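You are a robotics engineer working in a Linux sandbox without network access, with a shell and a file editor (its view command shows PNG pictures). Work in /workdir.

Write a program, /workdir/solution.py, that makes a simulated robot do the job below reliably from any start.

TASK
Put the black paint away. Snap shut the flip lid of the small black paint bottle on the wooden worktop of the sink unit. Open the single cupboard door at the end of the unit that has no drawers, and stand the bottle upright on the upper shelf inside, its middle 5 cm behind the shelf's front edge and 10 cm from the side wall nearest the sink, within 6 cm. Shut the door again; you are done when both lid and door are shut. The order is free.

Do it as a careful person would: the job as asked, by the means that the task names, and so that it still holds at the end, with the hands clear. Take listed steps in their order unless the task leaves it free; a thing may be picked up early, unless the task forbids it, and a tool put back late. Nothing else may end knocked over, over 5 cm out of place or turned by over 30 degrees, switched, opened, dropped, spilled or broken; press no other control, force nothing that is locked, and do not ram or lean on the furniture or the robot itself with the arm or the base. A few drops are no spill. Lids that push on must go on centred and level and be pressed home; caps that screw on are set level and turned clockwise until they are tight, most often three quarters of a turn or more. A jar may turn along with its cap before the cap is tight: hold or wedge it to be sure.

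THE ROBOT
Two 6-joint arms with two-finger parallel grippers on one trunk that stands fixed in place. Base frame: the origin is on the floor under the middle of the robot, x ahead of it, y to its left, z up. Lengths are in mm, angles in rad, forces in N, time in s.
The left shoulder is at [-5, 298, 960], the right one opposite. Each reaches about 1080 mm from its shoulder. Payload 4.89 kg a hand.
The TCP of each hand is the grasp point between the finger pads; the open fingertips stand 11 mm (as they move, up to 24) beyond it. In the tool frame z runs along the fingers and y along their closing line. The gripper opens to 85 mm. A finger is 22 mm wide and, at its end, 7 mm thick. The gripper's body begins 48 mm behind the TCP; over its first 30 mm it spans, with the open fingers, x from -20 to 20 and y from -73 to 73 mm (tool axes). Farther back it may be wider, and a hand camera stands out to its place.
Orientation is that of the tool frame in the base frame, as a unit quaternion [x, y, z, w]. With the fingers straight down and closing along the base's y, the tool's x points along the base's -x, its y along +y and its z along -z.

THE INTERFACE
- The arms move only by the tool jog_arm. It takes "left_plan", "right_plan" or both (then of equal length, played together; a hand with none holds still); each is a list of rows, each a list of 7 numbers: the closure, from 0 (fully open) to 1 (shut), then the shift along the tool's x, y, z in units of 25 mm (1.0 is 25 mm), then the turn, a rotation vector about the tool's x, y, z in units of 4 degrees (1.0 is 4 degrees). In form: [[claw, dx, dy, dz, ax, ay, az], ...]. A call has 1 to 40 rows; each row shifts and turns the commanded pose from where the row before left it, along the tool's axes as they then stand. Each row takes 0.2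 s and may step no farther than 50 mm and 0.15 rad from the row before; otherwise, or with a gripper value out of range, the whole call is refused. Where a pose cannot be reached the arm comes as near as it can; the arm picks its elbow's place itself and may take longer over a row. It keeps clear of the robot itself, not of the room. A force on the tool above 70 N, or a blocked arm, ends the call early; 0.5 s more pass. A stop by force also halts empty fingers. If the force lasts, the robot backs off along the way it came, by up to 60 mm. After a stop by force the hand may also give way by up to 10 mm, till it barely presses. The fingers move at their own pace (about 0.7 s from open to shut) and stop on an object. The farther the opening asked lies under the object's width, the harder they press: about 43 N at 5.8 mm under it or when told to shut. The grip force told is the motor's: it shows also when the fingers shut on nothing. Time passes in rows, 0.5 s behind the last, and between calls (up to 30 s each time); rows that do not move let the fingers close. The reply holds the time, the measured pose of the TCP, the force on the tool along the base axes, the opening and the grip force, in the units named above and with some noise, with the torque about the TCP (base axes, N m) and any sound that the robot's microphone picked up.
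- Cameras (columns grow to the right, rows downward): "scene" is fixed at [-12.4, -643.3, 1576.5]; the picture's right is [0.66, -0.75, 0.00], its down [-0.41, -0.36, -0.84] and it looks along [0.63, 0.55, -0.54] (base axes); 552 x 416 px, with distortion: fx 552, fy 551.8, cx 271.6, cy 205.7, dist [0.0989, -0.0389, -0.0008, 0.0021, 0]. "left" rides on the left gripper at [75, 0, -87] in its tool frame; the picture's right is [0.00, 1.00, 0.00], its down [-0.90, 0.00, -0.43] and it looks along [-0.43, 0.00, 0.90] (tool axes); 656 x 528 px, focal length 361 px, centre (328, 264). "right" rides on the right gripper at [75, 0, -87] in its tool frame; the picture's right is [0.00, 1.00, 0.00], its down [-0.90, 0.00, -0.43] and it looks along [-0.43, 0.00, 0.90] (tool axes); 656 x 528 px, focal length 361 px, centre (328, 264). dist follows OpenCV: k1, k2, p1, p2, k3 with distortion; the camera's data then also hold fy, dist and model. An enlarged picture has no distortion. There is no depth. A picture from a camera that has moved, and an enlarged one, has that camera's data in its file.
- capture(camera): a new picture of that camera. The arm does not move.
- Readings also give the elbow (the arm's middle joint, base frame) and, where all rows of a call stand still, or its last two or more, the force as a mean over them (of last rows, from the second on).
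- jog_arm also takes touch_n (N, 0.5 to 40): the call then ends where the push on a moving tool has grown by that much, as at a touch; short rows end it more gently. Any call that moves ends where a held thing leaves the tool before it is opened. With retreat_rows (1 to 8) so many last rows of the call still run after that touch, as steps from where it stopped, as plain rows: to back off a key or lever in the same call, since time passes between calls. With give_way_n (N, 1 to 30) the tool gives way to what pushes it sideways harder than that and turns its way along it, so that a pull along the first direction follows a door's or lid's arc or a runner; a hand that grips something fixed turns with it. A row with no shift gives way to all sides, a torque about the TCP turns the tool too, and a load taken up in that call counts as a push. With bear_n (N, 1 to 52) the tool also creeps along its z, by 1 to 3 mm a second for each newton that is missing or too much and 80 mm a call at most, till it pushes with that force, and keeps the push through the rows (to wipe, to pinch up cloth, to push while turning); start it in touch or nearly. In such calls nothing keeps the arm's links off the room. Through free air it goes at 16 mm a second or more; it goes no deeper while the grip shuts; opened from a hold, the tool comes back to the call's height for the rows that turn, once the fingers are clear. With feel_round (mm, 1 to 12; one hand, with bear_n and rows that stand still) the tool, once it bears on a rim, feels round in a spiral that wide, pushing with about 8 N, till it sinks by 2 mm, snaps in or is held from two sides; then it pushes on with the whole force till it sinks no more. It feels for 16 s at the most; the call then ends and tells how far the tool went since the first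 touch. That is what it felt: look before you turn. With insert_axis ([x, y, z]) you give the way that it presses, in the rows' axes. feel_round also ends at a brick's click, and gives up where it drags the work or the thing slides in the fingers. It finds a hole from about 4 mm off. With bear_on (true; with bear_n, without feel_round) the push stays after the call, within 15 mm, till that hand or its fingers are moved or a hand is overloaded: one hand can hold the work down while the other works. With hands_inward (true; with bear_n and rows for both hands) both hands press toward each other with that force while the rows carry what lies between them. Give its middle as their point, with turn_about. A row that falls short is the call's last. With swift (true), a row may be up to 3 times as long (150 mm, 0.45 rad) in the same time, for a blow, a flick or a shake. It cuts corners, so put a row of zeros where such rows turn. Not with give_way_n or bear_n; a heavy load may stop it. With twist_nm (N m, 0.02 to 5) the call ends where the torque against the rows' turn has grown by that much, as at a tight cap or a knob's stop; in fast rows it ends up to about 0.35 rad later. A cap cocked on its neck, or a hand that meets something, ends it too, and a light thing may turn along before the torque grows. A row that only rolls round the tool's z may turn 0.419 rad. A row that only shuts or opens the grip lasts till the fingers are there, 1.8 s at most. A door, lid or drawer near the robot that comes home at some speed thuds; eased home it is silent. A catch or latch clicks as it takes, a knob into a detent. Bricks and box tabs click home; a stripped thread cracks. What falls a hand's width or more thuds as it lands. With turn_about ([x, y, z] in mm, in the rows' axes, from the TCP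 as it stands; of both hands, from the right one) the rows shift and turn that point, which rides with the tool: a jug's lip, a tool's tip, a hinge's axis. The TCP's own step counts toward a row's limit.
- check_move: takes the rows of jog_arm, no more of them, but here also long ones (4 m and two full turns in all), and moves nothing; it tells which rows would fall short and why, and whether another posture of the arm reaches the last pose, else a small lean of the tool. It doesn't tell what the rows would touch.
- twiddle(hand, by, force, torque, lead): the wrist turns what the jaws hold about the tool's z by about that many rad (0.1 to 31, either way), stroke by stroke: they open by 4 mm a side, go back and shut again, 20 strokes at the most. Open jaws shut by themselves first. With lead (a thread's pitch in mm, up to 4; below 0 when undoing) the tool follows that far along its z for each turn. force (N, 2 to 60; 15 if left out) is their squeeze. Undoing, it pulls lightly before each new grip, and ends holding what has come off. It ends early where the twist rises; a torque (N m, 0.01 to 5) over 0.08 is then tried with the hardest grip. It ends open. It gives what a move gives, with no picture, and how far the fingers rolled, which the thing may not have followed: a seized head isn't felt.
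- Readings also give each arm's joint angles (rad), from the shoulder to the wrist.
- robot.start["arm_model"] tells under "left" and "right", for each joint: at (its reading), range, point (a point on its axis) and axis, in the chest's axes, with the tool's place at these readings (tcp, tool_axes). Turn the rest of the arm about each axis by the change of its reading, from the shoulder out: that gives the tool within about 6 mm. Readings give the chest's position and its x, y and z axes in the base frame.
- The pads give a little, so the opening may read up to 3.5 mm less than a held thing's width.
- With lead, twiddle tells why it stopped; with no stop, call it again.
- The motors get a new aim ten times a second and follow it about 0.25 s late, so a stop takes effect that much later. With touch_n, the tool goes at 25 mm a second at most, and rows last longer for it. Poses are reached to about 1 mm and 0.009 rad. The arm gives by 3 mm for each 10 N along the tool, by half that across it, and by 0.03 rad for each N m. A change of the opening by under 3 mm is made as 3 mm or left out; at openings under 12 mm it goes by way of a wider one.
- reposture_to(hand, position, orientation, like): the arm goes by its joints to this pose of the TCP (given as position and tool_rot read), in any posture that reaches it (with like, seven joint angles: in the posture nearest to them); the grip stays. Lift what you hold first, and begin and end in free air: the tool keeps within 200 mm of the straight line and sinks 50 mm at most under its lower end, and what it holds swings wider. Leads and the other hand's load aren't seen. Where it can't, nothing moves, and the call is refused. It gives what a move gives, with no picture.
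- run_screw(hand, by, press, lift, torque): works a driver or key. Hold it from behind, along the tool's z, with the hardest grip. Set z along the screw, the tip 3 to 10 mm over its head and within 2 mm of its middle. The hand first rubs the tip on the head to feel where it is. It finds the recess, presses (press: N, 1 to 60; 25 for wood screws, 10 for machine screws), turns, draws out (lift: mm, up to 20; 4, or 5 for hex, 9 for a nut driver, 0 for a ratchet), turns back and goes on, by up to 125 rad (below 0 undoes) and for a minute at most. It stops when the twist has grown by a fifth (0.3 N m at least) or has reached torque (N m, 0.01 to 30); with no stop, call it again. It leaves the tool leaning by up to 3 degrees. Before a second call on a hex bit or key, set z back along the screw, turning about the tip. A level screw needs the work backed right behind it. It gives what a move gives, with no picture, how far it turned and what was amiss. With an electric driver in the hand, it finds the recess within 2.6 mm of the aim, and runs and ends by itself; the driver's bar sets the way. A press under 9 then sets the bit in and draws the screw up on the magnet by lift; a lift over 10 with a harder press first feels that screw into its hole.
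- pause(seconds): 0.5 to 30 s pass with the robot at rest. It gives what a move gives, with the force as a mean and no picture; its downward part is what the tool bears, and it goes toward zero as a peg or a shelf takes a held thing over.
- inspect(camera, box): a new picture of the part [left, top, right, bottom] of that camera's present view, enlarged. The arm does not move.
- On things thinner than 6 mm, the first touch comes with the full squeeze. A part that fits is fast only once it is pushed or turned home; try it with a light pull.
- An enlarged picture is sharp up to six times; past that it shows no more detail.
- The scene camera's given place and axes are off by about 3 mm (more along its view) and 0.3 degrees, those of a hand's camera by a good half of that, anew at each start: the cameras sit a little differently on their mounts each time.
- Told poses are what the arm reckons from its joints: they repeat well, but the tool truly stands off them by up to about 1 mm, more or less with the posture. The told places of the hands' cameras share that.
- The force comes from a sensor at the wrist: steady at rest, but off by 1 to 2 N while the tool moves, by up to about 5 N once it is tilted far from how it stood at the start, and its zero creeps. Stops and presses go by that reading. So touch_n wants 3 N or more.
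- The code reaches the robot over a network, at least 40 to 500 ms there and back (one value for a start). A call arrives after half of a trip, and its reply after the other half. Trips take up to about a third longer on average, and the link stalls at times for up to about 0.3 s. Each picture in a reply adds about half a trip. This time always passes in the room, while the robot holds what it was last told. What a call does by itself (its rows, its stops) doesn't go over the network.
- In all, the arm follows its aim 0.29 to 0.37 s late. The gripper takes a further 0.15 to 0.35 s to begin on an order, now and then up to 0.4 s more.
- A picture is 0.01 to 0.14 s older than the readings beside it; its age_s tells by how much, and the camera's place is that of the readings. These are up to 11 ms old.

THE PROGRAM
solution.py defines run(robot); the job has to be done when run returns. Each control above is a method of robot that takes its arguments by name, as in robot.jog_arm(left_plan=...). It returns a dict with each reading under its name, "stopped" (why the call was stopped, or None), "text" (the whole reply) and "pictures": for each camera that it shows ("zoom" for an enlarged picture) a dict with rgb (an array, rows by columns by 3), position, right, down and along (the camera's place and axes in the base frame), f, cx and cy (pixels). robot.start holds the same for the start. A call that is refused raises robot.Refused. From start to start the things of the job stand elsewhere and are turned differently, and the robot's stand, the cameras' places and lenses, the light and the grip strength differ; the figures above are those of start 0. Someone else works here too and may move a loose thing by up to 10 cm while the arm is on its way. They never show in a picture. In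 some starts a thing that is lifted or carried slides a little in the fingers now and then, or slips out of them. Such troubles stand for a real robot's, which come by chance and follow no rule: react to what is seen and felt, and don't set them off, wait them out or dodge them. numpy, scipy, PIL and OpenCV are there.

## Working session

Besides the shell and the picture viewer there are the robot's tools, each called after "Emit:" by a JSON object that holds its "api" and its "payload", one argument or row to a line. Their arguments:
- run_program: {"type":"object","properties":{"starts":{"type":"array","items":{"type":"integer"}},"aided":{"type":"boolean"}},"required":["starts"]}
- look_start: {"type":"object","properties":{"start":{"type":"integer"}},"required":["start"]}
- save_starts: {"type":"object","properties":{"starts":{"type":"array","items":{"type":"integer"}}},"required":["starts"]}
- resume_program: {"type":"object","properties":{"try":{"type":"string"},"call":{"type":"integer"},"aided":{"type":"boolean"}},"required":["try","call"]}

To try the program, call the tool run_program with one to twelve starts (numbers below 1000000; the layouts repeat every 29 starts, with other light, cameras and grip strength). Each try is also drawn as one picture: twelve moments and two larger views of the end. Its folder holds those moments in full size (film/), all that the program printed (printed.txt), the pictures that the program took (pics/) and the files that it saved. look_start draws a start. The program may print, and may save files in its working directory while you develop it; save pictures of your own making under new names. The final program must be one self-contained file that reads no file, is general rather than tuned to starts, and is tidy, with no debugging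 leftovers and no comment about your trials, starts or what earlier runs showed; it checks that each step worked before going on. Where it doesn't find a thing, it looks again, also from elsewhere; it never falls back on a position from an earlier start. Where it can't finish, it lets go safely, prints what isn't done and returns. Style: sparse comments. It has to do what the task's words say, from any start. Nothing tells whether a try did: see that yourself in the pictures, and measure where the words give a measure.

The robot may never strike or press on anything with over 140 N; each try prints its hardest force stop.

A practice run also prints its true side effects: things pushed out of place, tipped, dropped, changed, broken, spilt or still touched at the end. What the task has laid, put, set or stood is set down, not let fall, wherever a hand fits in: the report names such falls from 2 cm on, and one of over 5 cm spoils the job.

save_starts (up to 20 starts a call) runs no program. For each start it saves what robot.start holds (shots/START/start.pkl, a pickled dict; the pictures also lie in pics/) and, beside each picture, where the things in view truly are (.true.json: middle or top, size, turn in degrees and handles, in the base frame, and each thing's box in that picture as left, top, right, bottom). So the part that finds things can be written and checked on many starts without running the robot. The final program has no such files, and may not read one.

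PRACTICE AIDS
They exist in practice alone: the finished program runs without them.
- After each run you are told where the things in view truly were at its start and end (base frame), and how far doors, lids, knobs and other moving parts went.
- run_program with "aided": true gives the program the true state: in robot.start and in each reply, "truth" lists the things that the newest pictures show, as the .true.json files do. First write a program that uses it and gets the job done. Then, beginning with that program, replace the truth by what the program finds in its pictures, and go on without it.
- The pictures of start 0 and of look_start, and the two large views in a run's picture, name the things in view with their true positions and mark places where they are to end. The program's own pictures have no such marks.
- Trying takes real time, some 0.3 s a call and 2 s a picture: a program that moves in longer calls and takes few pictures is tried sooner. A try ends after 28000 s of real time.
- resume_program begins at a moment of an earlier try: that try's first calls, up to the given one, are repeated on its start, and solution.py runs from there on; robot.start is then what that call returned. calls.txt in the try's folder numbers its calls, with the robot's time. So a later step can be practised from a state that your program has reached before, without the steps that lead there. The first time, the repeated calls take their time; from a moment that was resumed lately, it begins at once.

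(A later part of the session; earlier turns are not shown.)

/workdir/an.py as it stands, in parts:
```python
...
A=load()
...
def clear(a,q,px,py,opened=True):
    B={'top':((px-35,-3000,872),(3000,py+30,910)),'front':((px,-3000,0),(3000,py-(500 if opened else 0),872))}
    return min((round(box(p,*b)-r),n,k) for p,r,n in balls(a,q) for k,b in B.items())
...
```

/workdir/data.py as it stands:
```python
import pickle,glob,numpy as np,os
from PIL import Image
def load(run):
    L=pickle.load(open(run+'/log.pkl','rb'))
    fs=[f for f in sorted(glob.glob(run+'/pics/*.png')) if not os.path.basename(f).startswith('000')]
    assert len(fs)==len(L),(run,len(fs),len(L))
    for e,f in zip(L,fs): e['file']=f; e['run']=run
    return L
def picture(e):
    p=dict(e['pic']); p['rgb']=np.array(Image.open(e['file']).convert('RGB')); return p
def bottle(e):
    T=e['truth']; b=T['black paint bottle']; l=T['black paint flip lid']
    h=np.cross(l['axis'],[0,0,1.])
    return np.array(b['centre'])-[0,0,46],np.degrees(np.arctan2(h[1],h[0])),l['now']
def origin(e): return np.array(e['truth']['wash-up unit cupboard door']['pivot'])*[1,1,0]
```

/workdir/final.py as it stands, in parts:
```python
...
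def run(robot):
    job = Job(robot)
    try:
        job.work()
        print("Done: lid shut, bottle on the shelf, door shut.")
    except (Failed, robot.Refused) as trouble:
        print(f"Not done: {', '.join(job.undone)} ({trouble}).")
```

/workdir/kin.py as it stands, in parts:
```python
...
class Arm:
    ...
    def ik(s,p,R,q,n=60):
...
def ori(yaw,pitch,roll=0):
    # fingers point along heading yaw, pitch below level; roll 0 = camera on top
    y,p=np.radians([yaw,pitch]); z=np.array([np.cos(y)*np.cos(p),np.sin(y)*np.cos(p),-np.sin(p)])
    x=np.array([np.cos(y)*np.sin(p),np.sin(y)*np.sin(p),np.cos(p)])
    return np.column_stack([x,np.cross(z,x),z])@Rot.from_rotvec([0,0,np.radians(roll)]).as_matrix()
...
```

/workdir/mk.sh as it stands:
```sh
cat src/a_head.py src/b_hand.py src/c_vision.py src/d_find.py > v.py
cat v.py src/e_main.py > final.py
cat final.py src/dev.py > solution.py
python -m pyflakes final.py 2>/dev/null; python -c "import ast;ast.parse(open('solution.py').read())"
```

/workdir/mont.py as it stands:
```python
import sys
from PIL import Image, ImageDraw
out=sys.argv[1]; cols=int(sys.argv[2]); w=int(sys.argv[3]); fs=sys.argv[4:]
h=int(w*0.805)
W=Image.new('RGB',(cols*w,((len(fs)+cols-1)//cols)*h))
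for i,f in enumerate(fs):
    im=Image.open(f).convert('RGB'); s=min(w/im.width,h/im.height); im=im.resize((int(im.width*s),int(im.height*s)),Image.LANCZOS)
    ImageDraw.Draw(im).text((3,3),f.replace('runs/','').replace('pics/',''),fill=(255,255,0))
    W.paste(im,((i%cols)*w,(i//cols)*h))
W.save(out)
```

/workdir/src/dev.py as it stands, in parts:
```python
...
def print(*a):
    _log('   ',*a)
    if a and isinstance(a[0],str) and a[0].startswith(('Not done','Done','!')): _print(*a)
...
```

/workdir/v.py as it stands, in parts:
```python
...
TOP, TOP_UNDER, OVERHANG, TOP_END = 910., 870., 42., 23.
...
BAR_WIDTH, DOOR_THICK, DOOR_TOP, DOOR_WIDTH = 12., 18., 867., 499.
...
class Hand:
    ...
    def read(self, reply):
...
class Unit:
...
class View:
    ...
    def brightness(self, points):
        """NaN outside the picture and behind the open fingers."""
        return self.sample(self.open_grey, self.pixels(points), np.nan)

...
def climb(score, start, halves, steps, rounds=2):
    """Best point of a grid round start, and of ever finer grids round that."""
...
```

View /workdir/runs/008_start31/film.png

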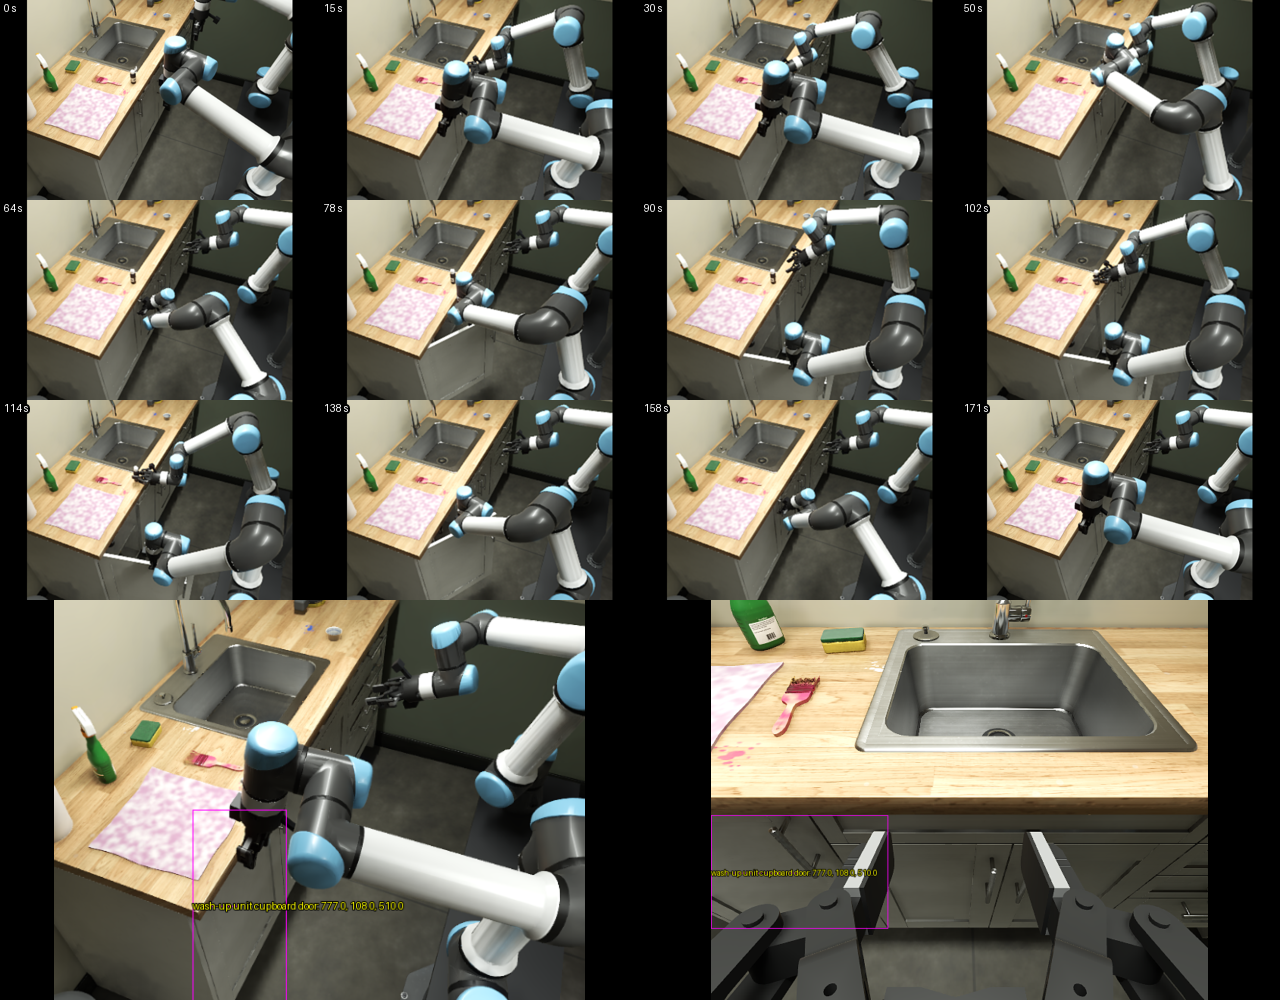

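Emit:
{"api": "run_program", "payload": {
  "starts": [30,32,33,34,36,37,38,39,40,41,43,44]
}}

```text
start 30: the program ran to its end; ended at 148 s after 75 calls; force stops 0; side effects: none; picture: runs/009_start30/film.png
truly, at the start (base frame, mm): black paint flip lid middle [698.0, -235.0, 1016.0], turned to 110.0 degrees (shut 0.0, open 165.0); wash-up unit cupboard door middle [727.0, 158.0, 510.0], turned to 0.0 degrees (shut 0.0, open 94.0); black paint bottle middle [720.0, -235.0, 956.0], turned 90.0 degrees; black paint bottle's cap middle [720.0, -235.0, 999.0], turned 90.0 degrees
truly, at the end (base frame, mm): wash-up unit cupboard door middle [727.0, 158.0, 510.0], turned to 0.0 degrees (shut 0.0, open 94.0)
truly, parts that move: black paint flip lid turns from 0 (shut) to 165 (open) degrees: 110 at the start, -0 to 110 on the way, -0 at the end; wash-up unit cupboard door turns from 0 (shut) to 94 (open) degrees: 0 at the start, 0 to 75.8 on the way, 0 at the end; left wash-up unit sink cupboard door turns from 0 (shut) to 94 (open) degrees: 0 at the start, 0 to 0 on the way, 0 at the end
Done: lid shut, bottle on the shelf, door shut.

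start 32: the program ran to its end; ended at 148 s after 78 calls; force stops 0; side effects: none; picture: runs/009_start32/film.png
truly, at the start (base frame, mm): black paint flip lid middle [748.0, -165.0, 1016.0], turned to 110.0 degrees (shut 0.0, open 165.0); wash-up unit cupboard door middle [777.0, 208.0, 510.0], turned to 0.0 degrees (shut 0.0, open 94.0); black paint bottle middle [770.0, -165.0, 956.0], turned 90.0 degrees; black paint bottle's cap middle [770.0, -165.0, 999.0], turned 90.0 degrees
truly, at the end (base frame, mm): wash-up unit cupboard door middle [777.0, 208.0, 510.0], turned to 0.0 degrees (shut 0.0, open 94.0)
truly, parts that move: black paint flip lid turns from 0 (shut) to 165 (open) degrees: 110 at the start, -0 to 110 on the way, -0 at the end; wash-up unit cupboard door turns from 0 (shut) to 94 (open) degrees: 0 at the start, 0 to 80 on the way, 0 at the end; left wash-up unit sink cupboard door turns from 0 (shut) to 94 (open) degrees: 0 at the start, 0 to 0 on the way, 0 at the end
Done: lid shut, bottle on the shelf, door shut.

start 33: the program ran to its end; ended at 164 s after 83 calls; force stops 0; side effects: none; picture: runs/009_start33/film.png
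truly, at the start (base frame, mm): black paint flip lid middle [767.0, -105.0, 1016.0], turned to 110.0 degrees (shut 0.0, open 165.0); wash-up unit cupboard door middle [777.0, 158.0, 510.0], turned to 0.0 degrees (shut 0.0, open 94.0); black paint bottle middle [753.0, -89.0, 956.0], turned -138.0 degrees
truly, at the end (base frame, mm): wash-up unit cupboard door middle [777.0, 158.0, 510.0], turned to -0.0 degrees (shut 0.0, open 94.0); black paint bottle middle [864.0, 30.0, 565.0], turned 49.0 degrees
truly, parts that move: black paint flip lid turns from 0 (shut) to 165 (open) degrees: 110 at the start, -0 to 110 on the way, -0 at the end; wash-up unit cupboard door turns from 0 (shut) to 94 (open) degrees: 0 at the start, 0 to 79.8 on the way, -0 at the end; left wash-up unit sink cupboard door turns from 0 (shut) to 94 (open) degrees: 0 at the start, 0 to 0 on the way, 0 at the end
Done: lid shut, bottle on the shelf, door shut.

start 34: the program ran to its end; ended at 150 s after 74 calls; force stops 0; side effects: none; picture: runs/009_start34/film.png
truly, at the start (base frame, mm): black paint flip lid middle [719.0, -72.0, 1016.0], turned to 110.0 degrees (shut 0.0, open 165.0); wash-up unit cupboard door middle [727.0, 158.0, 510.0], turned to 0.0 degrees (shut 0.0, open 94.0); black paint bottle middle [737.0, -61.0, 956.0], turned 121.0 degrees; black paint bottle's cap middle [737.0, -61.0, 999.0], turned 121.0 degrees; rag middle [889.0, 201.0, 913.0], its own corners [[1066.0, 43.0, 914.0], [1045.0, 366.0, 913.0], [723.0, 352.0, 914.0], [743.0, 29.0, 913.0]], 100% lying open
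truly, at the end (base frame, mm): wash-up unit cupboard door middle [727.0, 157.0, 510.0], turned to 0.0 degrees (shut 0.0, open 94.0); black paint bottle middle [813.0, 31.0, 565.0], turned 52.0 degrees
truly, parts that move: black paint flip lid turns from 0 (shut) to 165 (open) degrees: 110 at the start, -0 to 110 on the way, -0 at the end; wash-up unit cupboard door turns from 0 (shut) to 94 (open) degrees: 0 at the start, 0 to 76.3 on the way, 0 at the end; left wash-up unit sink cupboard door turns from 0 (shut) to 94 (open) degrees: 0 at the start, 0 to 0 on the way, 0 at the end
Done: lid shut, bottle on the shelf, door shut.

start 36: the program ran to its end; ended at 149 s after 80 calls; force stops 0; side effects: none; picture: runs/009_start36/film.png
truly, at the start (base frame, mm): black paint flip lid middle [773.0, -150.0, 1016.0], turned to 110.0 degrees (shut 0.0, open 165.0); wash-up unit cupboard door middle [777.0, 158.0, 510.0], turned to 0.0 degrees (shut 0.0, open 94.0); black paint bottle middle [754.0, -161.0, 956.0], turned -61.0 degrees; black paint bottle's cap middle [754.0, -161.0, 999.0], turned -61.0 degrees
truly, at the end (base frame, mm): wash-up unit cupboard door middle [777.0, 158.0, 510.0], turned to 0.0 degrees (shut 0.0, open 94.0)
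truly, parts that move: black paint flip lid turns from 0 (shut) to 165 (open) degrees: 110 at the start, -0 to 110 on the way, -0 at the end; wash-up unit cupboard door turns from 0 (shut) to 94 (open) degrees: 0 at the start, 0 to 79.7 on the way, 0 at the end; left wash-up unit sink cupboard door turns from 0 (shut) to 94 (open) degrees: 0 at the start, 0 to 0 on the way, 0 at the end
Done: lid shut, bottle on the shelf, door shut.

start 37: the program ran to its end; ended at 183 s after 98 calls; force stops 0; side effects: none; picture: runs/009_start37/film.png
truly, at the start (base frame, mm): black paint flip lid middle [753.0, -172.0, 1016.0], turned to 110.0 degrees (shut 0.0, open 165.0); wash-up unit cupboard door middle [727.0, 58.0, 510.0], turned to 0.0 degrees (shut 0.0, open 94.0); black paint bottle middle [741.0, -154.0, 956.0], turned -145.0 degrees; black paint bottle's cap middle [741.0, -154.0, 999.0], turned -145.0 degrees
truly, at the end (base frame, mm): wash-up unit cupboard door middle [727.0, 58.0, 510.0], turned to -0.0 degrees (shut 0.0, open 94.0)
truly, parts that move: black paint flip lid turns from 0 (shut) to 165 (open) degrees: 110 at the start, -0 to 110 on the way, -0 at the end; wash-up unit cupboard door turns from 0 (shut) to 94 (open) degrees: 0 at the start, 0 to 74.3 on the way, -0 at the end; left wash-up unit sink cupboard door turns from 0 (shut) to 94 (open) degrees: 0 at the start, 0 to 0 on the way, 0 at the end
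Done: lid shut, bottle on the shelf, door shut.

start 38: the program ran to its end; ended at 160 s after 83 calls; force stops 0; side effects: none; picture: runs/009_start38/film.png
truly, at the start (base frame, mm): black paint flip lid middle [782.0, -131.0, 1016.0], turned to 110.0 degrees (shut 0.0, open 165.0); wash-up unit cupboard door middle [777.0, 158.0, 510.0], turned to 0.0 degrees (shut 0.0, open 94.0); black paint bottle middle [800.0, -143.0, 956.0], turned 55.0 degrees; black paint bottle's cap middle [800.0, -143.0, 999.0], turned 55.0 degrees
truly, at the end (base frame, mm): wash-up unit cupboard door middle [777.0, 158.0, 510.0], turned to -0.0 degrees (shut 0.0, open 94.0)
truly, parts that move: black paint flip lid turns from 0 (shut) to 165 (open) degrees: 110 at the start, -0 to 110 on the way, -0 at the end; wash-up unit cupboard door turns from 0 (shut) to 94 (open) degrees: 0 at the start, 0 to 80.1 on the way, -0 at the end; left wash-up unit sink cupboard door turns from 0 (shut) to 94 (open) degrees: 0 at the start, 0 to 0 on the way, 0 at the end
Done: lid shut, bottle on the shelf, door shut.

start 39: the program ran to its end; ended at 174 s after 81 calls; force stops 0; side effects: none; picture: runs/009_start39/film.png
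truly, at the start (base frame, mm): black paint flip lid middle [757.0, -231.0, 1016.0], turned to 110.0 degrees (shut 0.0, open 165.0); wash-up unit cupboard door middle [777.0, 108.0, 510.0], turned to 0.0 degrees (shut 0.0, open 94.0); black paint bottle middle [760.0, -210.0, 956.0], turned 172.0 degrees; black paint bottle's cap middle [760.0, -210.0, 999.0], turned 172.0 degrees
truly, at the end (base frame, mm): wash-up unit cupboard door middle [777.0, 108.0, 510.0], turned to -0.0 degrees (shut 0.0, open 94.0)
truly, parts that move: black paint flip lid turns from 0 (shut) to 165 (open) degrees: 110 at the start, -0 to 110 on the way, -0 at the end; wash-up unit cupboard door turns from 0 (shut) to 94 (open) degrees: 0 at the start, 0 to 79.4 on the way, -0 at the end; left wash-up unit sink cupboard door turns from 0 (shut) to 94 (open) degrees: 0 at the start, 0 to 0 on the way, 0 at the end
Done: lid shut, bottle on the shelf, door shut.

start 40: the program ran to its end; ended at 152 s after 79 calls; force stops 0; side effects: none; picture: runs/009_start40/film.png
truly, at the start (base frame, mm): black paint flip lid middle [866.0, -175.0, 1016.0], turned to 110.0 degrees (shut 0.0, open 165.0); wash-up unit cupboard door middle [877.0, 108.0, 510.0], turned to 0.0 degrees (shut 0.0, open 94.0); black paint bottle middle [886.0, -182.0, 956.0], turned 71.0 degrees
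truly, at the end (base frame, mm): wash-up unit cupboard door middle [877.0, 108.0, 510.0], turned to 0.0 degrees (shut 0.0, open 94.0)
truly, parts that move: black paint flip lid turns from 0 (shut) to 165 (open) degrees: 110 at the start, -0 to 110 on the way, -0 at the end; wash-up unit cupboard door turns from 0 (shut) to 94 (open) degrees: 0 at the start, 0 to 79.4 on the way, 0 at the end; left wash-up unit sink cupboard door turns from 0 (shut) to 94 (open) degrees: 0 at the start, 0 to 0 on the way, 0 at the end
Done: lid shut, bottle on the shelf, door shut.

start 41: the program ran to its end; ended at 172 s after 94 calls; force stops 0; side effects: none; picture: runs/009_start41/film.png
truly, at the start (base frame, mm): black paint flip lid middle [726.0, -184.0, 1016.0], turned to 110.0 degrees (shut 0.0, open 165.0); wash-up unit cupboard door middle [727.0, 58.0, 510.0], turned to 0.0 degrees (shut 0.0, open 94.0); black paint bottle middle [748.0, -184.0, 956.0], turned 91.0 degrees; black paint bottle's cap middle [748.0, -184.0, 999.0], turned 91.0 degrees
truly, at the end (base frame, mm): wash-up unit cupboard door middle [727.0, 58.0, 510.0], turned to -0.0 degrees (shut 0.0, open 94.0)
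truly, parts that move: black paint flip lid turns from 0 (shut) to 165 (open) degrees: 110 at the start, -0 to 110 on the way, -0 at the end; wash-up unit cupboard door turns from 0 (shut) to 94 (open) degrees: 0 at the start, 0 to 76.9 on the way, -0 at the end; left wash-up unit sink cupboard door turns from 0 (shut) to 94 (open) degrees: 0 at the start, 0 to 0 on the way, 0 at the end
Done: lid shut, bottle on the shelf, door shut.

start 43: the program ran to its end; ended at 140 s after 77 calls; force stops 0; side effects: none; picture: runs/009_start43/film.png
truly, at the start (base frame, mm): black paint flip lid middle [715.0, -129.0, 1016.0], turned to 110.0 degrees (shut 0.0, open 165.0); wash-up unit cupboard door middle [727.0, 108.0, 510.0], turned to 0.0 degrees (shut 0.0, open 94.0); black paint bottle middle [737.0, -128.0, 956.0], turned 91.0 degrees; black paint bottle's cap middle [737.0, -128.0, 999.0], turned 91.0 degrees
truly, at the end (base frame, mm): wash-up unit cupboard door middle [727.0, 108.0, 510.0], turned to 0.0 degrees (shut 0.0, open 94.0)
truly, parts that move: black paint flip lid turns from 0 (shut) to 165 (open) degrees: 110 at the start, -0 to 110 on the way, -0 at the end; wash-up unit cupboard door turns from 0 (shut) to 94 (open) degrees: 0 at the start, 0 to 75.5 on the way, 0 at the end; left wash-up unit sink cupboard door turns from 0 (shut) to 94 (open) degrees: 0 at the start, 0 to 0 on the way, 0 at the end
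Done: lid shut, bottle on the shelf, door shut.

start 44: the program ran to its end; ended at 174 s after 96 calls; force stops 0; side effects: none; picture: runs/009_start44/film.png
truly, at the start (base frame, mm): black paint flip lid middle [818.0, -74.0, 1016.0], turned to 110.0 degrees (shut 0.0, open 165.0); wash-up unit cupboard door middle [777.0, 158.0, 510.0], turned to 0.0 degrees (shut 0.0, open 94.0); black paint bottle middle [799.0, -64.0, 956.0], turned -117.0 degrees
truly, at the end (base frame, mm): wash-up unit cupboard door middle [777.0, 158.0, 510.0], turned to -0.0 degrees (shut 0.0, open 94.0); black paint bottle middle [859.0, 28.0, 565.0], turned 48.0 degrees
truly, parts that move: black paint flip lid turns from 0 (shut) to 165 (open) degrees: 110 at the start, -0 to 110 on the way, -0 at the end; wash-up unit cupboard door turns from 0 (shut) to 94 (open) degrees: 0 at the start, 0 to 79.9 on the way, -0 at the end; left wash-up unit sink cupboard door turns from 0 (shut) to 94 (open) degrees: 0 at the start, 0 to 0 on the way, 0 at the end
Done: lid shut, bottle on the shelf, door shut.
```

```bash
cd /workdir && cat > rep.py <<'E'
import sys,glob,re,numpy as np
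for r in sorted(glob.glob(f'runs/{sys.argv[1]}_*'),key=lambda s:int(s.split('start')[1])):
    t=open(r+'/log.txt').read()
    num=lambda l:np.array([float(x) for x in re.findall(r'-?\d+\.?\d*(?:e-?\d+)?',l)])
    L=t.split('\n'); g=lambda k:[num(l) for l in L if l.startswith('    '+k)]
    seen=[s for s in g('found')+g('seen') if len(s)==3]
    sh=g('shelf')
    print(r[5:],'spread',np.ptp(np.array(seen[:3]),axis=0)[:2].round(0) if seen else '','hold',[f'{h[0]:.0f}/{h[1]:.0f}/{h[2]:.0f}' for h in g('hold')],'lid',[f'{l[1]:.0f}:{l[2]:.2f}' for l in g('lid')[-1:]],'minfit',min([l[2] for l in g('lid')] or [0]),
      'clk',t.count('heard: click'),'shelf',[(s[:3]-s[3:])[:2].round(0).tolist() for s in sh if len(s)==6],'gap',[round(x[0],1) for x in g('gap')],'grip',max(re.findall(r' w 1\d\.\d (\d+\.\d)',t) or ['0'],key=float),set(re.findall(r'heard: (?!click )[a-z, ]+',t)) or '',[l.strip() for l in L if l.startswith(('    !','    Not'))] or '')
E
python rep.py 009; python rep.py 008; grep -n -A12 "grip clasp" runs/008_start42/log.txt | tail -16 | cut -c1-150
```

```text
009_start30 spread [2. 2.] hold ['42/-1/2', '43/-2/4'] lid ['0:0.58'] minfit 0.33 clk 2 shelf [[-0.0, 2.0]] gap [np.float64(-1.1)] grip 23.1  
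009_start32 spread [3. 1.] hold ['42/-1/-3', '42/-1/-3'] lid ['0:0.58'] minfit 0.3 clk 2 shelf [[0.0, 1.0]] gap [np.float64(4.2)] grip 36.4  
009_start33 spread [2. 1.] hold ['44/2/2', '43/0/3'] lid ['0:0.53'] minfit 0.38 clk 2 shelf [[-3.0, -3.0]] gap [np.float64(4.0)] grip 23.2  
009_start34 spread [2. 1.] hold ['42/0/3', '42/0/2'] lid ['2:0.37'] minfit 0.3 clk 2 shelf [[-1.0, 1.0]] gap [np.float64(2.1)] grip 28.1  
009_start36 spread [2. 1.] hold ['52/-11/-7', '54/-12/-10'] lid ['0:0.57'] minfit 0.42 clk 2 shelf [[4.0, 0.0]] gap [np.float64(2.4)] grip 39.2  
009_start37 spread [1. 1.] hold ['44/0/5', '44/0/4'] lid ['2:0.44'] minfit 0.27 clk 2 shelf [[-2.0, 0.0]] gap [np.float64(-3.5)] grip 41.2  
009_start38 spread [1. 2.] hold ['42/3/-1', '42/3/0'] lid ['0:0.57'] minfit 0.4 clk 2 shelf [[-0.0, -1.0]] gap [np.float64(2.7)] grip 23.5  
009_start39 spread [1. 2.] hold ['44/-1/4', '44/-1/4'] lid ['0:0.59'] minfit 0.3 clk 2 shelf [[-8.0, -2.0]] gap [np.float64(-1.3)] grip 39.9  
009_start40 spread [1. 0.] hold ['49/3/-2', '46/-2/-2'] lid ['0:0.58'] minfit 0.42 clk 2 shelf [[-1.0, -0.0]] gap [np.float64(1.4)] grip 38.5  
009_start41 spread [2. 1.] hold ['41/0/1', '42/0/1'] lid ['0:0.57'] minfit 0.35 clk 2 shelf [[1.0, 3.0]] gap [np.float64(-0.0)] grip 37.1  
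009_start43 spread [2. 0.] hold ['43/3/-2', '41/-1/-3'] lid ['0:0.57'] minfit 0.35 clk 2 shelf [[-0.0, -1.0]] gap [np.float64(3.5)] grip 26.2  
009_start44 spread [3. 0.] hold ['43/-4/-4', '44/-2/-7'] lid ['2:0.50'] minfit 0.39 clk 2 shelf [[0.0, 1.0]] gap [np.float64(2.7)] grip 30.4  
008_start29 spread [1. 0.] hold ['44/-2/6', '44/-2/6'] lid ['0:0.55'] minfit 0.31 clk 2 shelf [[-2.0, -3.0]] gap [np.float64(2.3)] grip 42.9  
008_start31 spread [1. 1.] hold ['42/2/0', '42/0/0'] lid ['0:0.62'] minfit 0.35 clk 2 shelf [[0.0, 2.0]] gap [np.float64(3.1)] grip 31.6  
008_start35 spread [1. 0.] hold ['42/0/0', '42/0/0'] lid ['0:0.58'] minfit 0.31 clk 2 shelf [[-0.0, -4.0]] gap [np.float64(2.6)] grip 21.2  
008_start42 spread [1. 2.] hold ['68/0/2', '68/-1/2'] lid ['0:0.49'] minfit 0.3 clk 2 shelf [[-1.0, 2.0]] gap [np.float64(1.9)] grip 30.2  
38-#29 back_off shut_lid r 54.9 [716.1, -205.9, 990.8] F [-1.3, 0.3, 3.7] w 60.5 0.1 
39-#30 rest_right work r 57.3 [539.2, -391.0, 1079.0] F [-0.8, 0.1, 1.8] w 60.5 0.0 
--
64:#51 grip clasp r 107.0 [783.1, -122.3, 951.3] F [-1.5, 0.5, 2.1] w 32.0 29.9 
65-#52 carry pick_up r 108.5 [783.2, -122.6, 981.8] F [-1.2, 0.7, 1.2] w 31.7 29.7 
66-#53 carry shelve r 112.4 [649.4, -62.5, 621.3] F [-1.6, 0.5, 2.0] w 31.7 29.7 
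67-#54 carry shelve r 113.5 [651.0, -63.9, 621.4] F [-1.2, 0.4, 1.4] w 31.7 30.0 
68-#55 pic11 right shelve persist 
69-    hold [67.5  0.   2.2 -1.1] 1.02
70-#56 carry shelve r 117.2 [860.7, -18.3, 624.1] F [-1.1, 0.2, 1.6] w 31.7 29.8 
71-#57 carry shelve r 118.3 [860.7, -18.3, 621.9] F [-1.3, 0.0, 1.9] w 31.7 29.9 
72-#58 pic12 right shelve persist 
73-    hold [67.5 -0.8  2.2 -1.5] 0.93
74-#59 set_down shelve r 123.2 [862.2, -17.6, 586.2] F [-0.8, 0.2, 2.5] w 31.7 30.1 stopped in row 15 (right hand): the force on the tool changed by a
75-#60 grip back_off r 124.9 [861.3, -18.1, 586.1] F [-1.1, 0.3, 2.1] w 60.2 0.1 
76-#61 back_off set_down r 126.8 [752.8, -42.0, 592.5] F [-1.0, 0.6, 2.6] w 60.2 0.0 
```

```bash
cd /workdir && grep -H "    found" runs/009*/log.txt runs/008*/log.txt | sed 's/runs.//;s/.log.txt://' | tr '\n' ';'; cat runs/009_start36/printed.txt | head -20; cat an.py | head -60; python - <<'E'
import glob,subprocess
fs=[]
for r in ('009_start36','008_start42'):
    fs+=sorted(glob.glob(f'runs/{r}/pics/*right.png'))[-3:]
subprocess.run(['python','mont.py','pics/a.png','3','560']+fs)
E
```

```text
009_start30    found [ 719.5 -231.   910. ];009_start32    found [ 772.9 -165.5  910. ];009_start33    found [752.8 -94.9 910. ];009_start34    found [735.9 -61.7 910. ];009_start36    found [ 755.7 -162.1  910. ];009_start37    found [ 737.7 -153.9  910. ];009_start38    found [ 802.4 -145.7  910. ];009_start39    found [ 757.  -209.3  910. ];009_start40    found [ 885.1 -182.1  910. ];009_start41    found [ 748.5 -180.7  910. ];009_start43    found [ 738.3 -127.4  910. ];009_start44    found [802.1 -62.7 910. ];008_start29    found [ 717.4 -224.7  910. ];008_start31    found [ 798.6 -149.9  910. ];008_start35    found [790.1 -89.  910. ];008_start42    found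 [ 783.1 -124.5  910. ];Done: lid shut, bottle on the shelf, door shut.
from kin import *
np.set_printoptions(precision=2,suppress=True,linewidth=170)
A=load()
def balls(a,q):
    p,R,P,Ax=a.fk(q); wc=p-242*R[:,2]; lat=(P[4]-P[3])/127
    out=[]
    def seg(a,b,r,n): out.extend((a+(b-a)*t,r,n) for t in np.linspace(0,1,12))
    seg(P[1],P[2]+131*lat,58,'upper'); seg(P[2],P[2]+150*lat,65,'elbow'); seg(P[2],P[3],48,'fore'); seg(P[3]-30*lat,P[4],48,'w1')
    seg(P[4]+(P[4]-wc)*.2,wc,48,'w2'); seg(wc-25*R[:,2],p-110*R[:,2],45,'w3')
    return out
def box(p,lo,hi): return np.linalg.norm(np.maximum(0,np.maximum(np.array(lo)-p,p-np.array(hi))))
def clear(a,q,px,py,opened=True):
    B={'top':((px-35,-3000,872),(3000,py+30,910)),'front':((px,-3000,0),(3000,py-(500 if opened else 0),872))}
    return min((round(box(p,*b)-r),n,k) for p,r,n in balls(a,q) for k,b in B.items())
if __name__=='__main__':
  a=A['right']
  for px in (668,718,768,868,918):
    for py in (258,408,458,508):
        s=f'{px} {py}: '
        for hd in (-20,-10,0,10,20):
            q,ok=a.ik(np.array([px+92,py-378,572.]),ori(hd,5),[.4,1.2,1.2,.5,-1.6,0],200)
            c=clear(a,q,px,py)
            s+=f' | {hd}: '+(f'{c[0]:3d} {c[1]:4s} e{q[2]:.2f} j5 {q[4]:.1f}' if ok else '--                    ')
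        print(s)
```

View /workdir/pics/a.png

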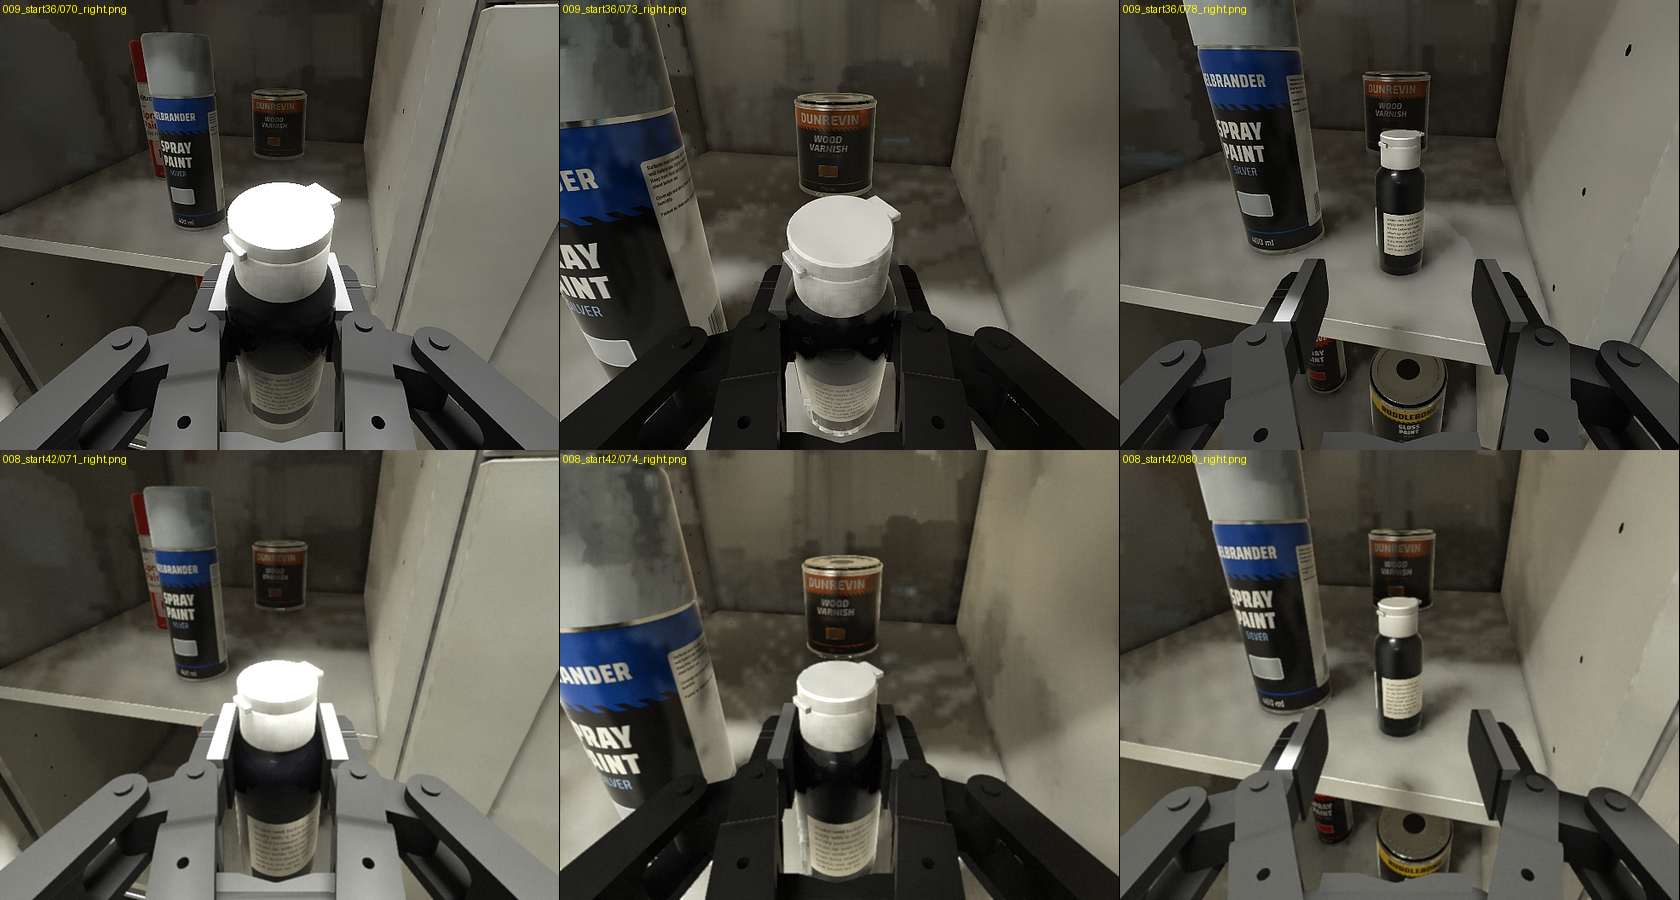

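```bash
cd /workdir && cat > an2.py <<'E'
from an import *
a=A['right']
for px,py in ((718,308),(718,408),(768,408),(768,458),(868,358),(868,458),(918,458),(718,458)):
    print(px,py)
    for pit in (-15,-8,3,12,20,28):
        s=f'  pitch {pit:3d}: '
        for hd in (-5,5,12,20,28):
            cs=[]
            for z in (562,600):
                q,ok=a.ik(np.array([px+92,py-378,z]),ori(hd,pit),[.4,1.2,1.2,.5,-1.6,0],200)
                cs.append(clear(a,q,px,py) if ok else (-99,'--',''))
            c=min(cs)
            s+=f' | {hd}: {c[0]:3d} {c[1]:5s}{c[2][:1]:1s} e{q[2]:.2f}'
        print(s)
E
python an2.py
```

```text
718 308
  pitch -15:  | -5:  57 w1   f e1.19 | 5:  65 w1   f e1.27 | 12:  55 w3   f e1.31 | 20:  38 w3   f e1.33 | 28:  20 w3   f e1.34
  pitch  -8:  | -5:  50 w1   f e1.22 | 5:  58 w1   f e1.30 | 12:  55 w3   f e1.35 | 20:  38 w3   f e1.37 | 28:  20 w3   f e1.38
  pitch   3:  | -5:  32 w1   f e1.22 | 5:  42 w1   f e1.32 | 12:  45 w1   f e1.36 | 20:  38 w3   f e1.39 | 28:  20 w3   f e1.39
  pitch  12:  | -5:  12 w1   f e1.19 | 5:  22 w1   f e1.29 | 12:  25 w1   f e1.34 | 20:  24 w1   f e1.37 | 28:  18 w1   f e1.36
  pitch  20:  | -5:  -8 w1   f e1.13 | 5:   0 w1   f e1.24 | 12:   3 w1   f e1.29 | 20:   2 w1   f e1.31 | 28:  -4 w1   f e1.31
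  pitch  28:  | -5: -28 w1   f e1.05 | 5: -25 w1   f e1.16 | 12: -22 w1   f e1.21 | 20: -23 w1   f e1.23 | 28: -30 w1   f e1.23
718 408
  pitch -15:  | -5:  38 w1   f e0.92 | 5:  43 w1   f e1.03 | 12:  44 w1   f e1.09 | 20:  38 w3   f e1.14 | 28:  20 w3   f e1.16
  pitch  -8:  | -5:  31 w1   f e0.95 | 5:  37 w1   f e1.07 | 12:  38 w1   f e1.13 | 20:  37 w1   f e1.18 | 28:  20 w3   f e1.20
  pitch   3:  | -5:  14 w1   f e0.93 | 5:  21 w1   f e1.07 | 12:  23 w1   f e1.14 | 20:  21 w1   f e1.19 | 28:  15 w1   f e1.21
  pitch  12:  | -5:  -2 w1   f e0.87 | 5:   1 w1   f e1.03 | 12:   4 w1   f e1.10 | 20:   2 w1   f e1.16 | 28:  -4 w1   f e1.18
  pitch  20:  | -5: -14 w1   f e0.79 | 5: -20 w1   f e0.96 | 12: -17 w1   f e1.04 | 20: -19 w1   f e1.10 | 28: -26 w1   f e1.12
  pitch  28:  | -5: -16 w1   f e0.67 | 5: -44 w1   f e0.86 | 12: -42 w1   f e0.94 | 20: -44 w1   f e1.00 | 28: -48 w1   f e1.02
768 408
  pitch -15:  | -5:  43 w1   f e0.70 | 5:  48 w1   f e0.84 | 12:  49 w1   f e0.90 | 20:  38 w3   f e0.95 | 28:  20 w3   f e0.97
  pitch  -8:  | -5:  36 w1   f e0.73 | 5:  42 w1   f e0.88 | 12:  43 w1   f e0.94 | 20:  38 w3   f e0.99 | 28:  20 w3   f e1.01
  pitch   3:  | -5:  18 w1   f e0.71 | 5:  26 w1   f e0.87 | 12:  27 w1   f e0.95 | 20:  25 w1   f e1.00 | 28:  19 w1   f e1.02
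  pitch  12:  | -5:   1 w1   f e0.63 | 5:   6 w1   f e0.82 | 12:   8 w1   f e0.90 | 20:   6 w1   f e0.96 | 28:  -1 w1   f e0.98
  pitch  20:  | -5: -15 w1   f e0.50 | 5: -15 w1   f e0.73 | 12: -13 w1   f e0.82 | 20: -15 w1   f e0.88 | 28: -22 w1   f e0.90
  pitch  28:  | -5: -99 --     e0.27 | 5: -40 w1   f e0.59 | 12: -38 w1   f e0.69 | 20: -40 w1   f e0.76 | 28: -47 w1   f e0.78
768 458
  pitch -15:  | -5:  35 w1   f e0.45 | 5:  39 w1   f e0.65 | 12:  39 w1   f e0.74 | 20:  36 w1   f e0.80 | 28:  20 w3   f e0.84
  pitch  -8:  | -5:  28 w1   f e0.48 | 5:  33 w1   f e0.69 | 12:  34 w1   f e0.78 | 20:  31 w1   f e0.85 | 28:  20 w3   f e0.88
  pitch   3:  | -5:  12 w1   f e0.43 | 5:  17 w1   f e0.68 | 12:  18 w1   f e0.78 | 20:  15 w1   f e0.85 | 28:   9 w1   f e0.89
  pitch  12:  | -5: -99 --     e0.25 | 5:  -2 w1   f e0.60 | 12:  -1 w1   f e0.72 | 20:  -3 w1   f e0.80 | 28: -10 w1   f e0.84
  pitch  20:  | -5: -99 --     e0.03 | 5: -23 w1   f e0.47 | 12: -22 w1   f e0.61 | 20: -24 w1   f e0.71 | 28: -31 w1   f e0.75
  pitch  28:  | -5: -99 --     e0.03 | 5: -99 --     e0.18 | 12: -46 w1   f e0.43 | 20: -48 w1   f e0.55 | 28: -48 w1   f e0.59
868 358
  pitch -15:  | -5: -99 --     e0.06 | 5: -99 --     e0.42 | 12:  55 w3   f e0.51 | 20:  38 w3   f e0.56 | 28:  20 w3   f e0.57
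  pitch  -8:  | -5: -99 --     e0.22 | 5:  59 w1   f e0.49 | 12:  55 w3   f e0.57 | 20:  38 w3   f e0.62 | 28:  20 w3   f e0.62
  pitch   3:  | -5: -99 --     e0.13 | 5:  43 w1   f e0.48 | 12:  44 w1   f e0.57 | 20:  38 w3   f e0.62 | 28:  20 w3   f e0.62
  pitch  12:  | -5: -99 --     e0.03 | 5:  23 w1   f e0.37 | 12:  24 w1   f e0.49 | 20:  22 w1   f e0.54 | 28:  14 w1   f e0.54
  pitch  20:  | -5: -99 --     e0.03 | 5: -99 --     e0.03 | 12: -99 --     e0.30 | 20:   0 w1   f e0.38 | 28:  -8 w1   f e0.37
  pitch  28:  | -5: -99 --     e0.03 | 5: -99 --     e0.05 | 12: -99 --     e0.03 | 20: -99 --     e0.03 | 28: -99 --     e0.03
868 458
  pitch -15:  | -5: -99 --     e0.03 | 5: -99 --     e0.03 | 12: -99 --     e0.03 | 20: -99 --     e0.03 | 28: -99 --     e0.03
  pitch  -8:  | -5: -99 --     e0.03 | 5: -99 --     e0.03 | 12: -99 --     e0.03 | 20: -99 --     e0.03 | 28: -99 --     e0.03
  pitch   3:  | -5: -99 --     e0.03 | 5: -99 --     e0.03 | 12: -99 --     e0.03 | 20: -99 --     e0.03 | 28: -99 --     e0.03
  pitch  12:  | -5: -99 --     e0.03 | 5: -99 --     e0.03 | 12: -99 --     e0.03 | 20: -99 --     e0.03 | 28: -99 --     e0.23
  pitch  20:  | -5: -99 --     e0.03 | 5: -99 --     e0.03 | 12: -99 --     e0.03 | 20: -99 --     e0.03 | 28: -99 --     e0.03
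  pitch  28:  | -5: -99 --     e0.03 | 5: -99 --     e0.03 | 12: -99 --     e0.03 | 20: -99 --     e0.03 | 28: -99 --     e0.03
918 458
  pitch -15:  | -5: -99 --     e0.03 | 5: -99 --     e0.03 | 12: -99 --     e0.03 | 20: -99 --     e0.03 | 28: -99 --     e0.03
  pitch  -8:  | -5: -99 --     e0.03 | 5: -99 --     e0.03 | 12: -99 --     e0.03 | 20: -99 --     e0.03 | 28: -99 --     e0.03
  pitch   3:  | -5: -99 --     e0.03 | 5: -99 --     e0.03 | 12: -99 --     e0.03 | 20: -99 --     e0.03 | 28: -99 --     e0.03
  pitch  12:  | -5: -99 --     e0.03 | 5: -99 --     e0.03 | 12: -99 --     e0.03 | 20: -99 --     e0.03 | 28: -99 --     e0.03
  pitch  20:  | -5: -99 --     e0.03 | 5: -99 --     e0.03 | 12: -99 --     e0.03 | 20: -99 --     e0.03 | 28: -99 --     e0.03
  pitch  28:  | -5: -99 --     e0.03 | 5: -99 --     e0.03 | 12: -99 --     e0.03 | 20: -99 --     e0.03 | 28: -99 --     e0.03
718 458
  pitch -15:  | -5:  31 w1   f e0.73 | 5:  34 w1   f e0.88 | 12:  34 w1   f e0.95 | 20:  32 w1   f e1.01 | 28:  20 w3   f e1.04
  pitch  -8:  | -5:  24 w1   f e0.76 | 5:  28 w1   f e0.91 | 12:  29 w1   f e0.99 | 20:  26 w1   f e1.05 | 28:  20 w1   f e1.08
  pitch   3:  | -5:   8 w1   f e0.72 | 5:  12 w1   f e0.90 | 12:  13 w1   f e0.99 | 20:  11 w1   f e1.06 | 28:   4 w1   f e1.09
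  pitch  12:  | -5:  -5 w1   f e0.64 | 5:  -7 w1   f e0.85 | 12:  -5 w1   f e0.95 | 20:  -8 w1   f e1.02 | 28: -14 w1   f e1.05
  pitch  20:  | -5: -10 w1   f e0.51 | 5: -28 w1   f e0.76 | 12: -26 w1   f e0.87 | 20: -28 w1   f e0.95 | 28: -35 w1   f e0.98
  pitch  28:  | -5:  -7 w1   f e0.30 | 5: -48 w1   f e0.63 | 12: -48 w1   f e0.75 | 20: -48 w1   f e0.84 | 28: -48 w1   f e0.88
```

```bash
cd /workdir && cat >> src/d_find.py <<'E'


def read_door(view, unit):
    """The door's angle from its lit top edge; 0 while that is under the worktop."""
    def fit(angles):
        turn = np.radians(unit.yaw - angles)[:, None]
        inward, outward = np.cos(turn) * X + np.sin(turn) * Y, np.sin(turn) * X - np.cos(turn) * Y
        line = unit.origin + DOOR_TOP * Z + np.linspace(240., 490., 26)[:, None] * outward
        outer, first, second, inner = (view.brightness(line + depth * inward)
                                       for depth in (-3., 3., DOOR_THICK - 3., DOOR_THICK + 3.))
        return np.nan_to_num(np.minimum(first - outer, second - inner)).mean(1)

    angle, contrast = climb(fit, [50.], [44.], [0.2], 1)
    print('doorseen', angle, contrast)
    angles = np.arange(6., 95., 0.2)
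    scores = fit(angles[:, None])
    return float(angles[scores > 0.7 * scores.max()].mean()) if scores.max() > 0.08 else 0.
E
sh mk.sh; cat > t8.py <<'E'
from data import *
from v import *
for r in sorted(glob.glob('runs/00[67]*')):
    L=load(r); o=r.startswith('runs/007'); print(r[5:],end=' ')
    k=[i for i,e in enumerate(L) if e['cam']=='left' and i>2][1]
    O=origin(L[-1]); U=Unit(np.array([O[0]-OVERHANG,O[1]+TOP_END,0]))
    print(round(read_door(View(picture(L[k])),U),1),L[k]['truth']['wash-up unit cupboard door']['now'],read_door(View(picture(L[0])),U))
E
python t8.py | paste - - - | cut -c1-150; python - <<'E'
import json,glob,collections
c=collections.Counter()
for i in range(20):
    for f in glob.glob(f'/workdir/shots/{i}/**/*.true.json',recursive=True):
        t=json.load(open(f)); t=t['things'] if isinstance(t,dict) else t
        d=[x for x in t if x['name']=='wash-up unit cupboard door']
        if d: c[tuple(d[0]['pivot'][:2])]+=1; break
print(sorted(c.items()))
E
```

```text
006_start10 doorseen [35.8] 0.394756019115448	doorseen [86.2] -0.00019903194333892316	36.0 36.1 0.0
006_start11 doorseen [36.] 0.36764973402023315	doorseen [88.4] 0.0017600494902580976	36.3 36.0 0.0
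006_start15 doorseen [35.8] 0.38834792375564575	doorseen [80.4] -0.0002461305120959878	36.0 35.9 0.0
006_start16 doorseen [35.8] 0.3977816700935364	doorseen [89.6] 0.0005729817203246057	35.9 35.9 0.0
006_start3 doorseen [35.6] 0.3910929560661316	doorseen [81.8] 5.499502731254324e-05	35.8 36.1 0.0
006_start4 doorseen [36.] 0.39328762888908386	doorseen [79.2] -0.0001242808357346803	36.2 36.2 0.0
006_start7 doorseen [36.] 0.3989464044570923	doorseen [79.8] 0.0009035127004608512	36.1 36.0 0.0
006_start8 doorseen [35.8] 0.37703073024749756	doorseen [93.2] 5.487524686031975e-05	35.8 36.1 0.0
007_start0 doorseen [36.2] 0.30547285079956055	doorseen [89.6] 0.002122660167515278	36.4 36.1 0.0
007_start1 doorseen [35.8] 0.3891579210758209	doorseen [76.2] 0.0008927297312766314	36.0 36.0 0.0
007_start11 doorseen [36.] 0.37176182866096497	doorseen [90.] 0.0003521224716678262	36.2 36.0 0.0
007_start12 doorseen [36.2] 0.39436104893684387	doorseen [91.4] 0.0007946124533191323	36.4 36.1 0.0
007_start13 doorseen [35.4] 0.38313689827919006	doorseen [90.] 0.0006797416717745364	35.6 35.9 0.0
007_start14 doorseen [35.8] 0.3930177688598633	doorseen [83.4] 0.0006598256877623498	36.0 36.1 0.0
007_start17 doorseen [35.6] 0.383766770362854	doorseen [84.] 0.002039356855675578	35.6 36.0 0.0
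007_start18 doorseen [35.8] 0.3467046320438385	doorseen [89.8] 0.0014840731164440513	36.0 36.1 0.0
007_start2 doorseen [35.8] 0.3918699622154236	doorseen [89.4] 0.0008952434291131794	36.1 36.1 0.0
007_start5 doorseen [36.] 0.3594352900981903	doorseen [57.6] 0.0007317994604818523	36.2 36.1 0.0
007_start6 doorseen [35.8] 0.39033713936805725	doorseen [90.] 0.0014444475527852774	36.0 36.0 0.0
007_start9 doorseen [35.8] 0.3712124824523926	doorseen [89.8] 0.0024012464564293623	35.9 36.2 0.0
[((718.0, 308.0), 4), ((718.0, 358.0), 1), ((718.0, 408.0), 3), ((768.0, 358.0), 3), ((768.0, 408.0), 6), ((768.0, 458.0), 2), ((868.0, 358.0), 1)]
```

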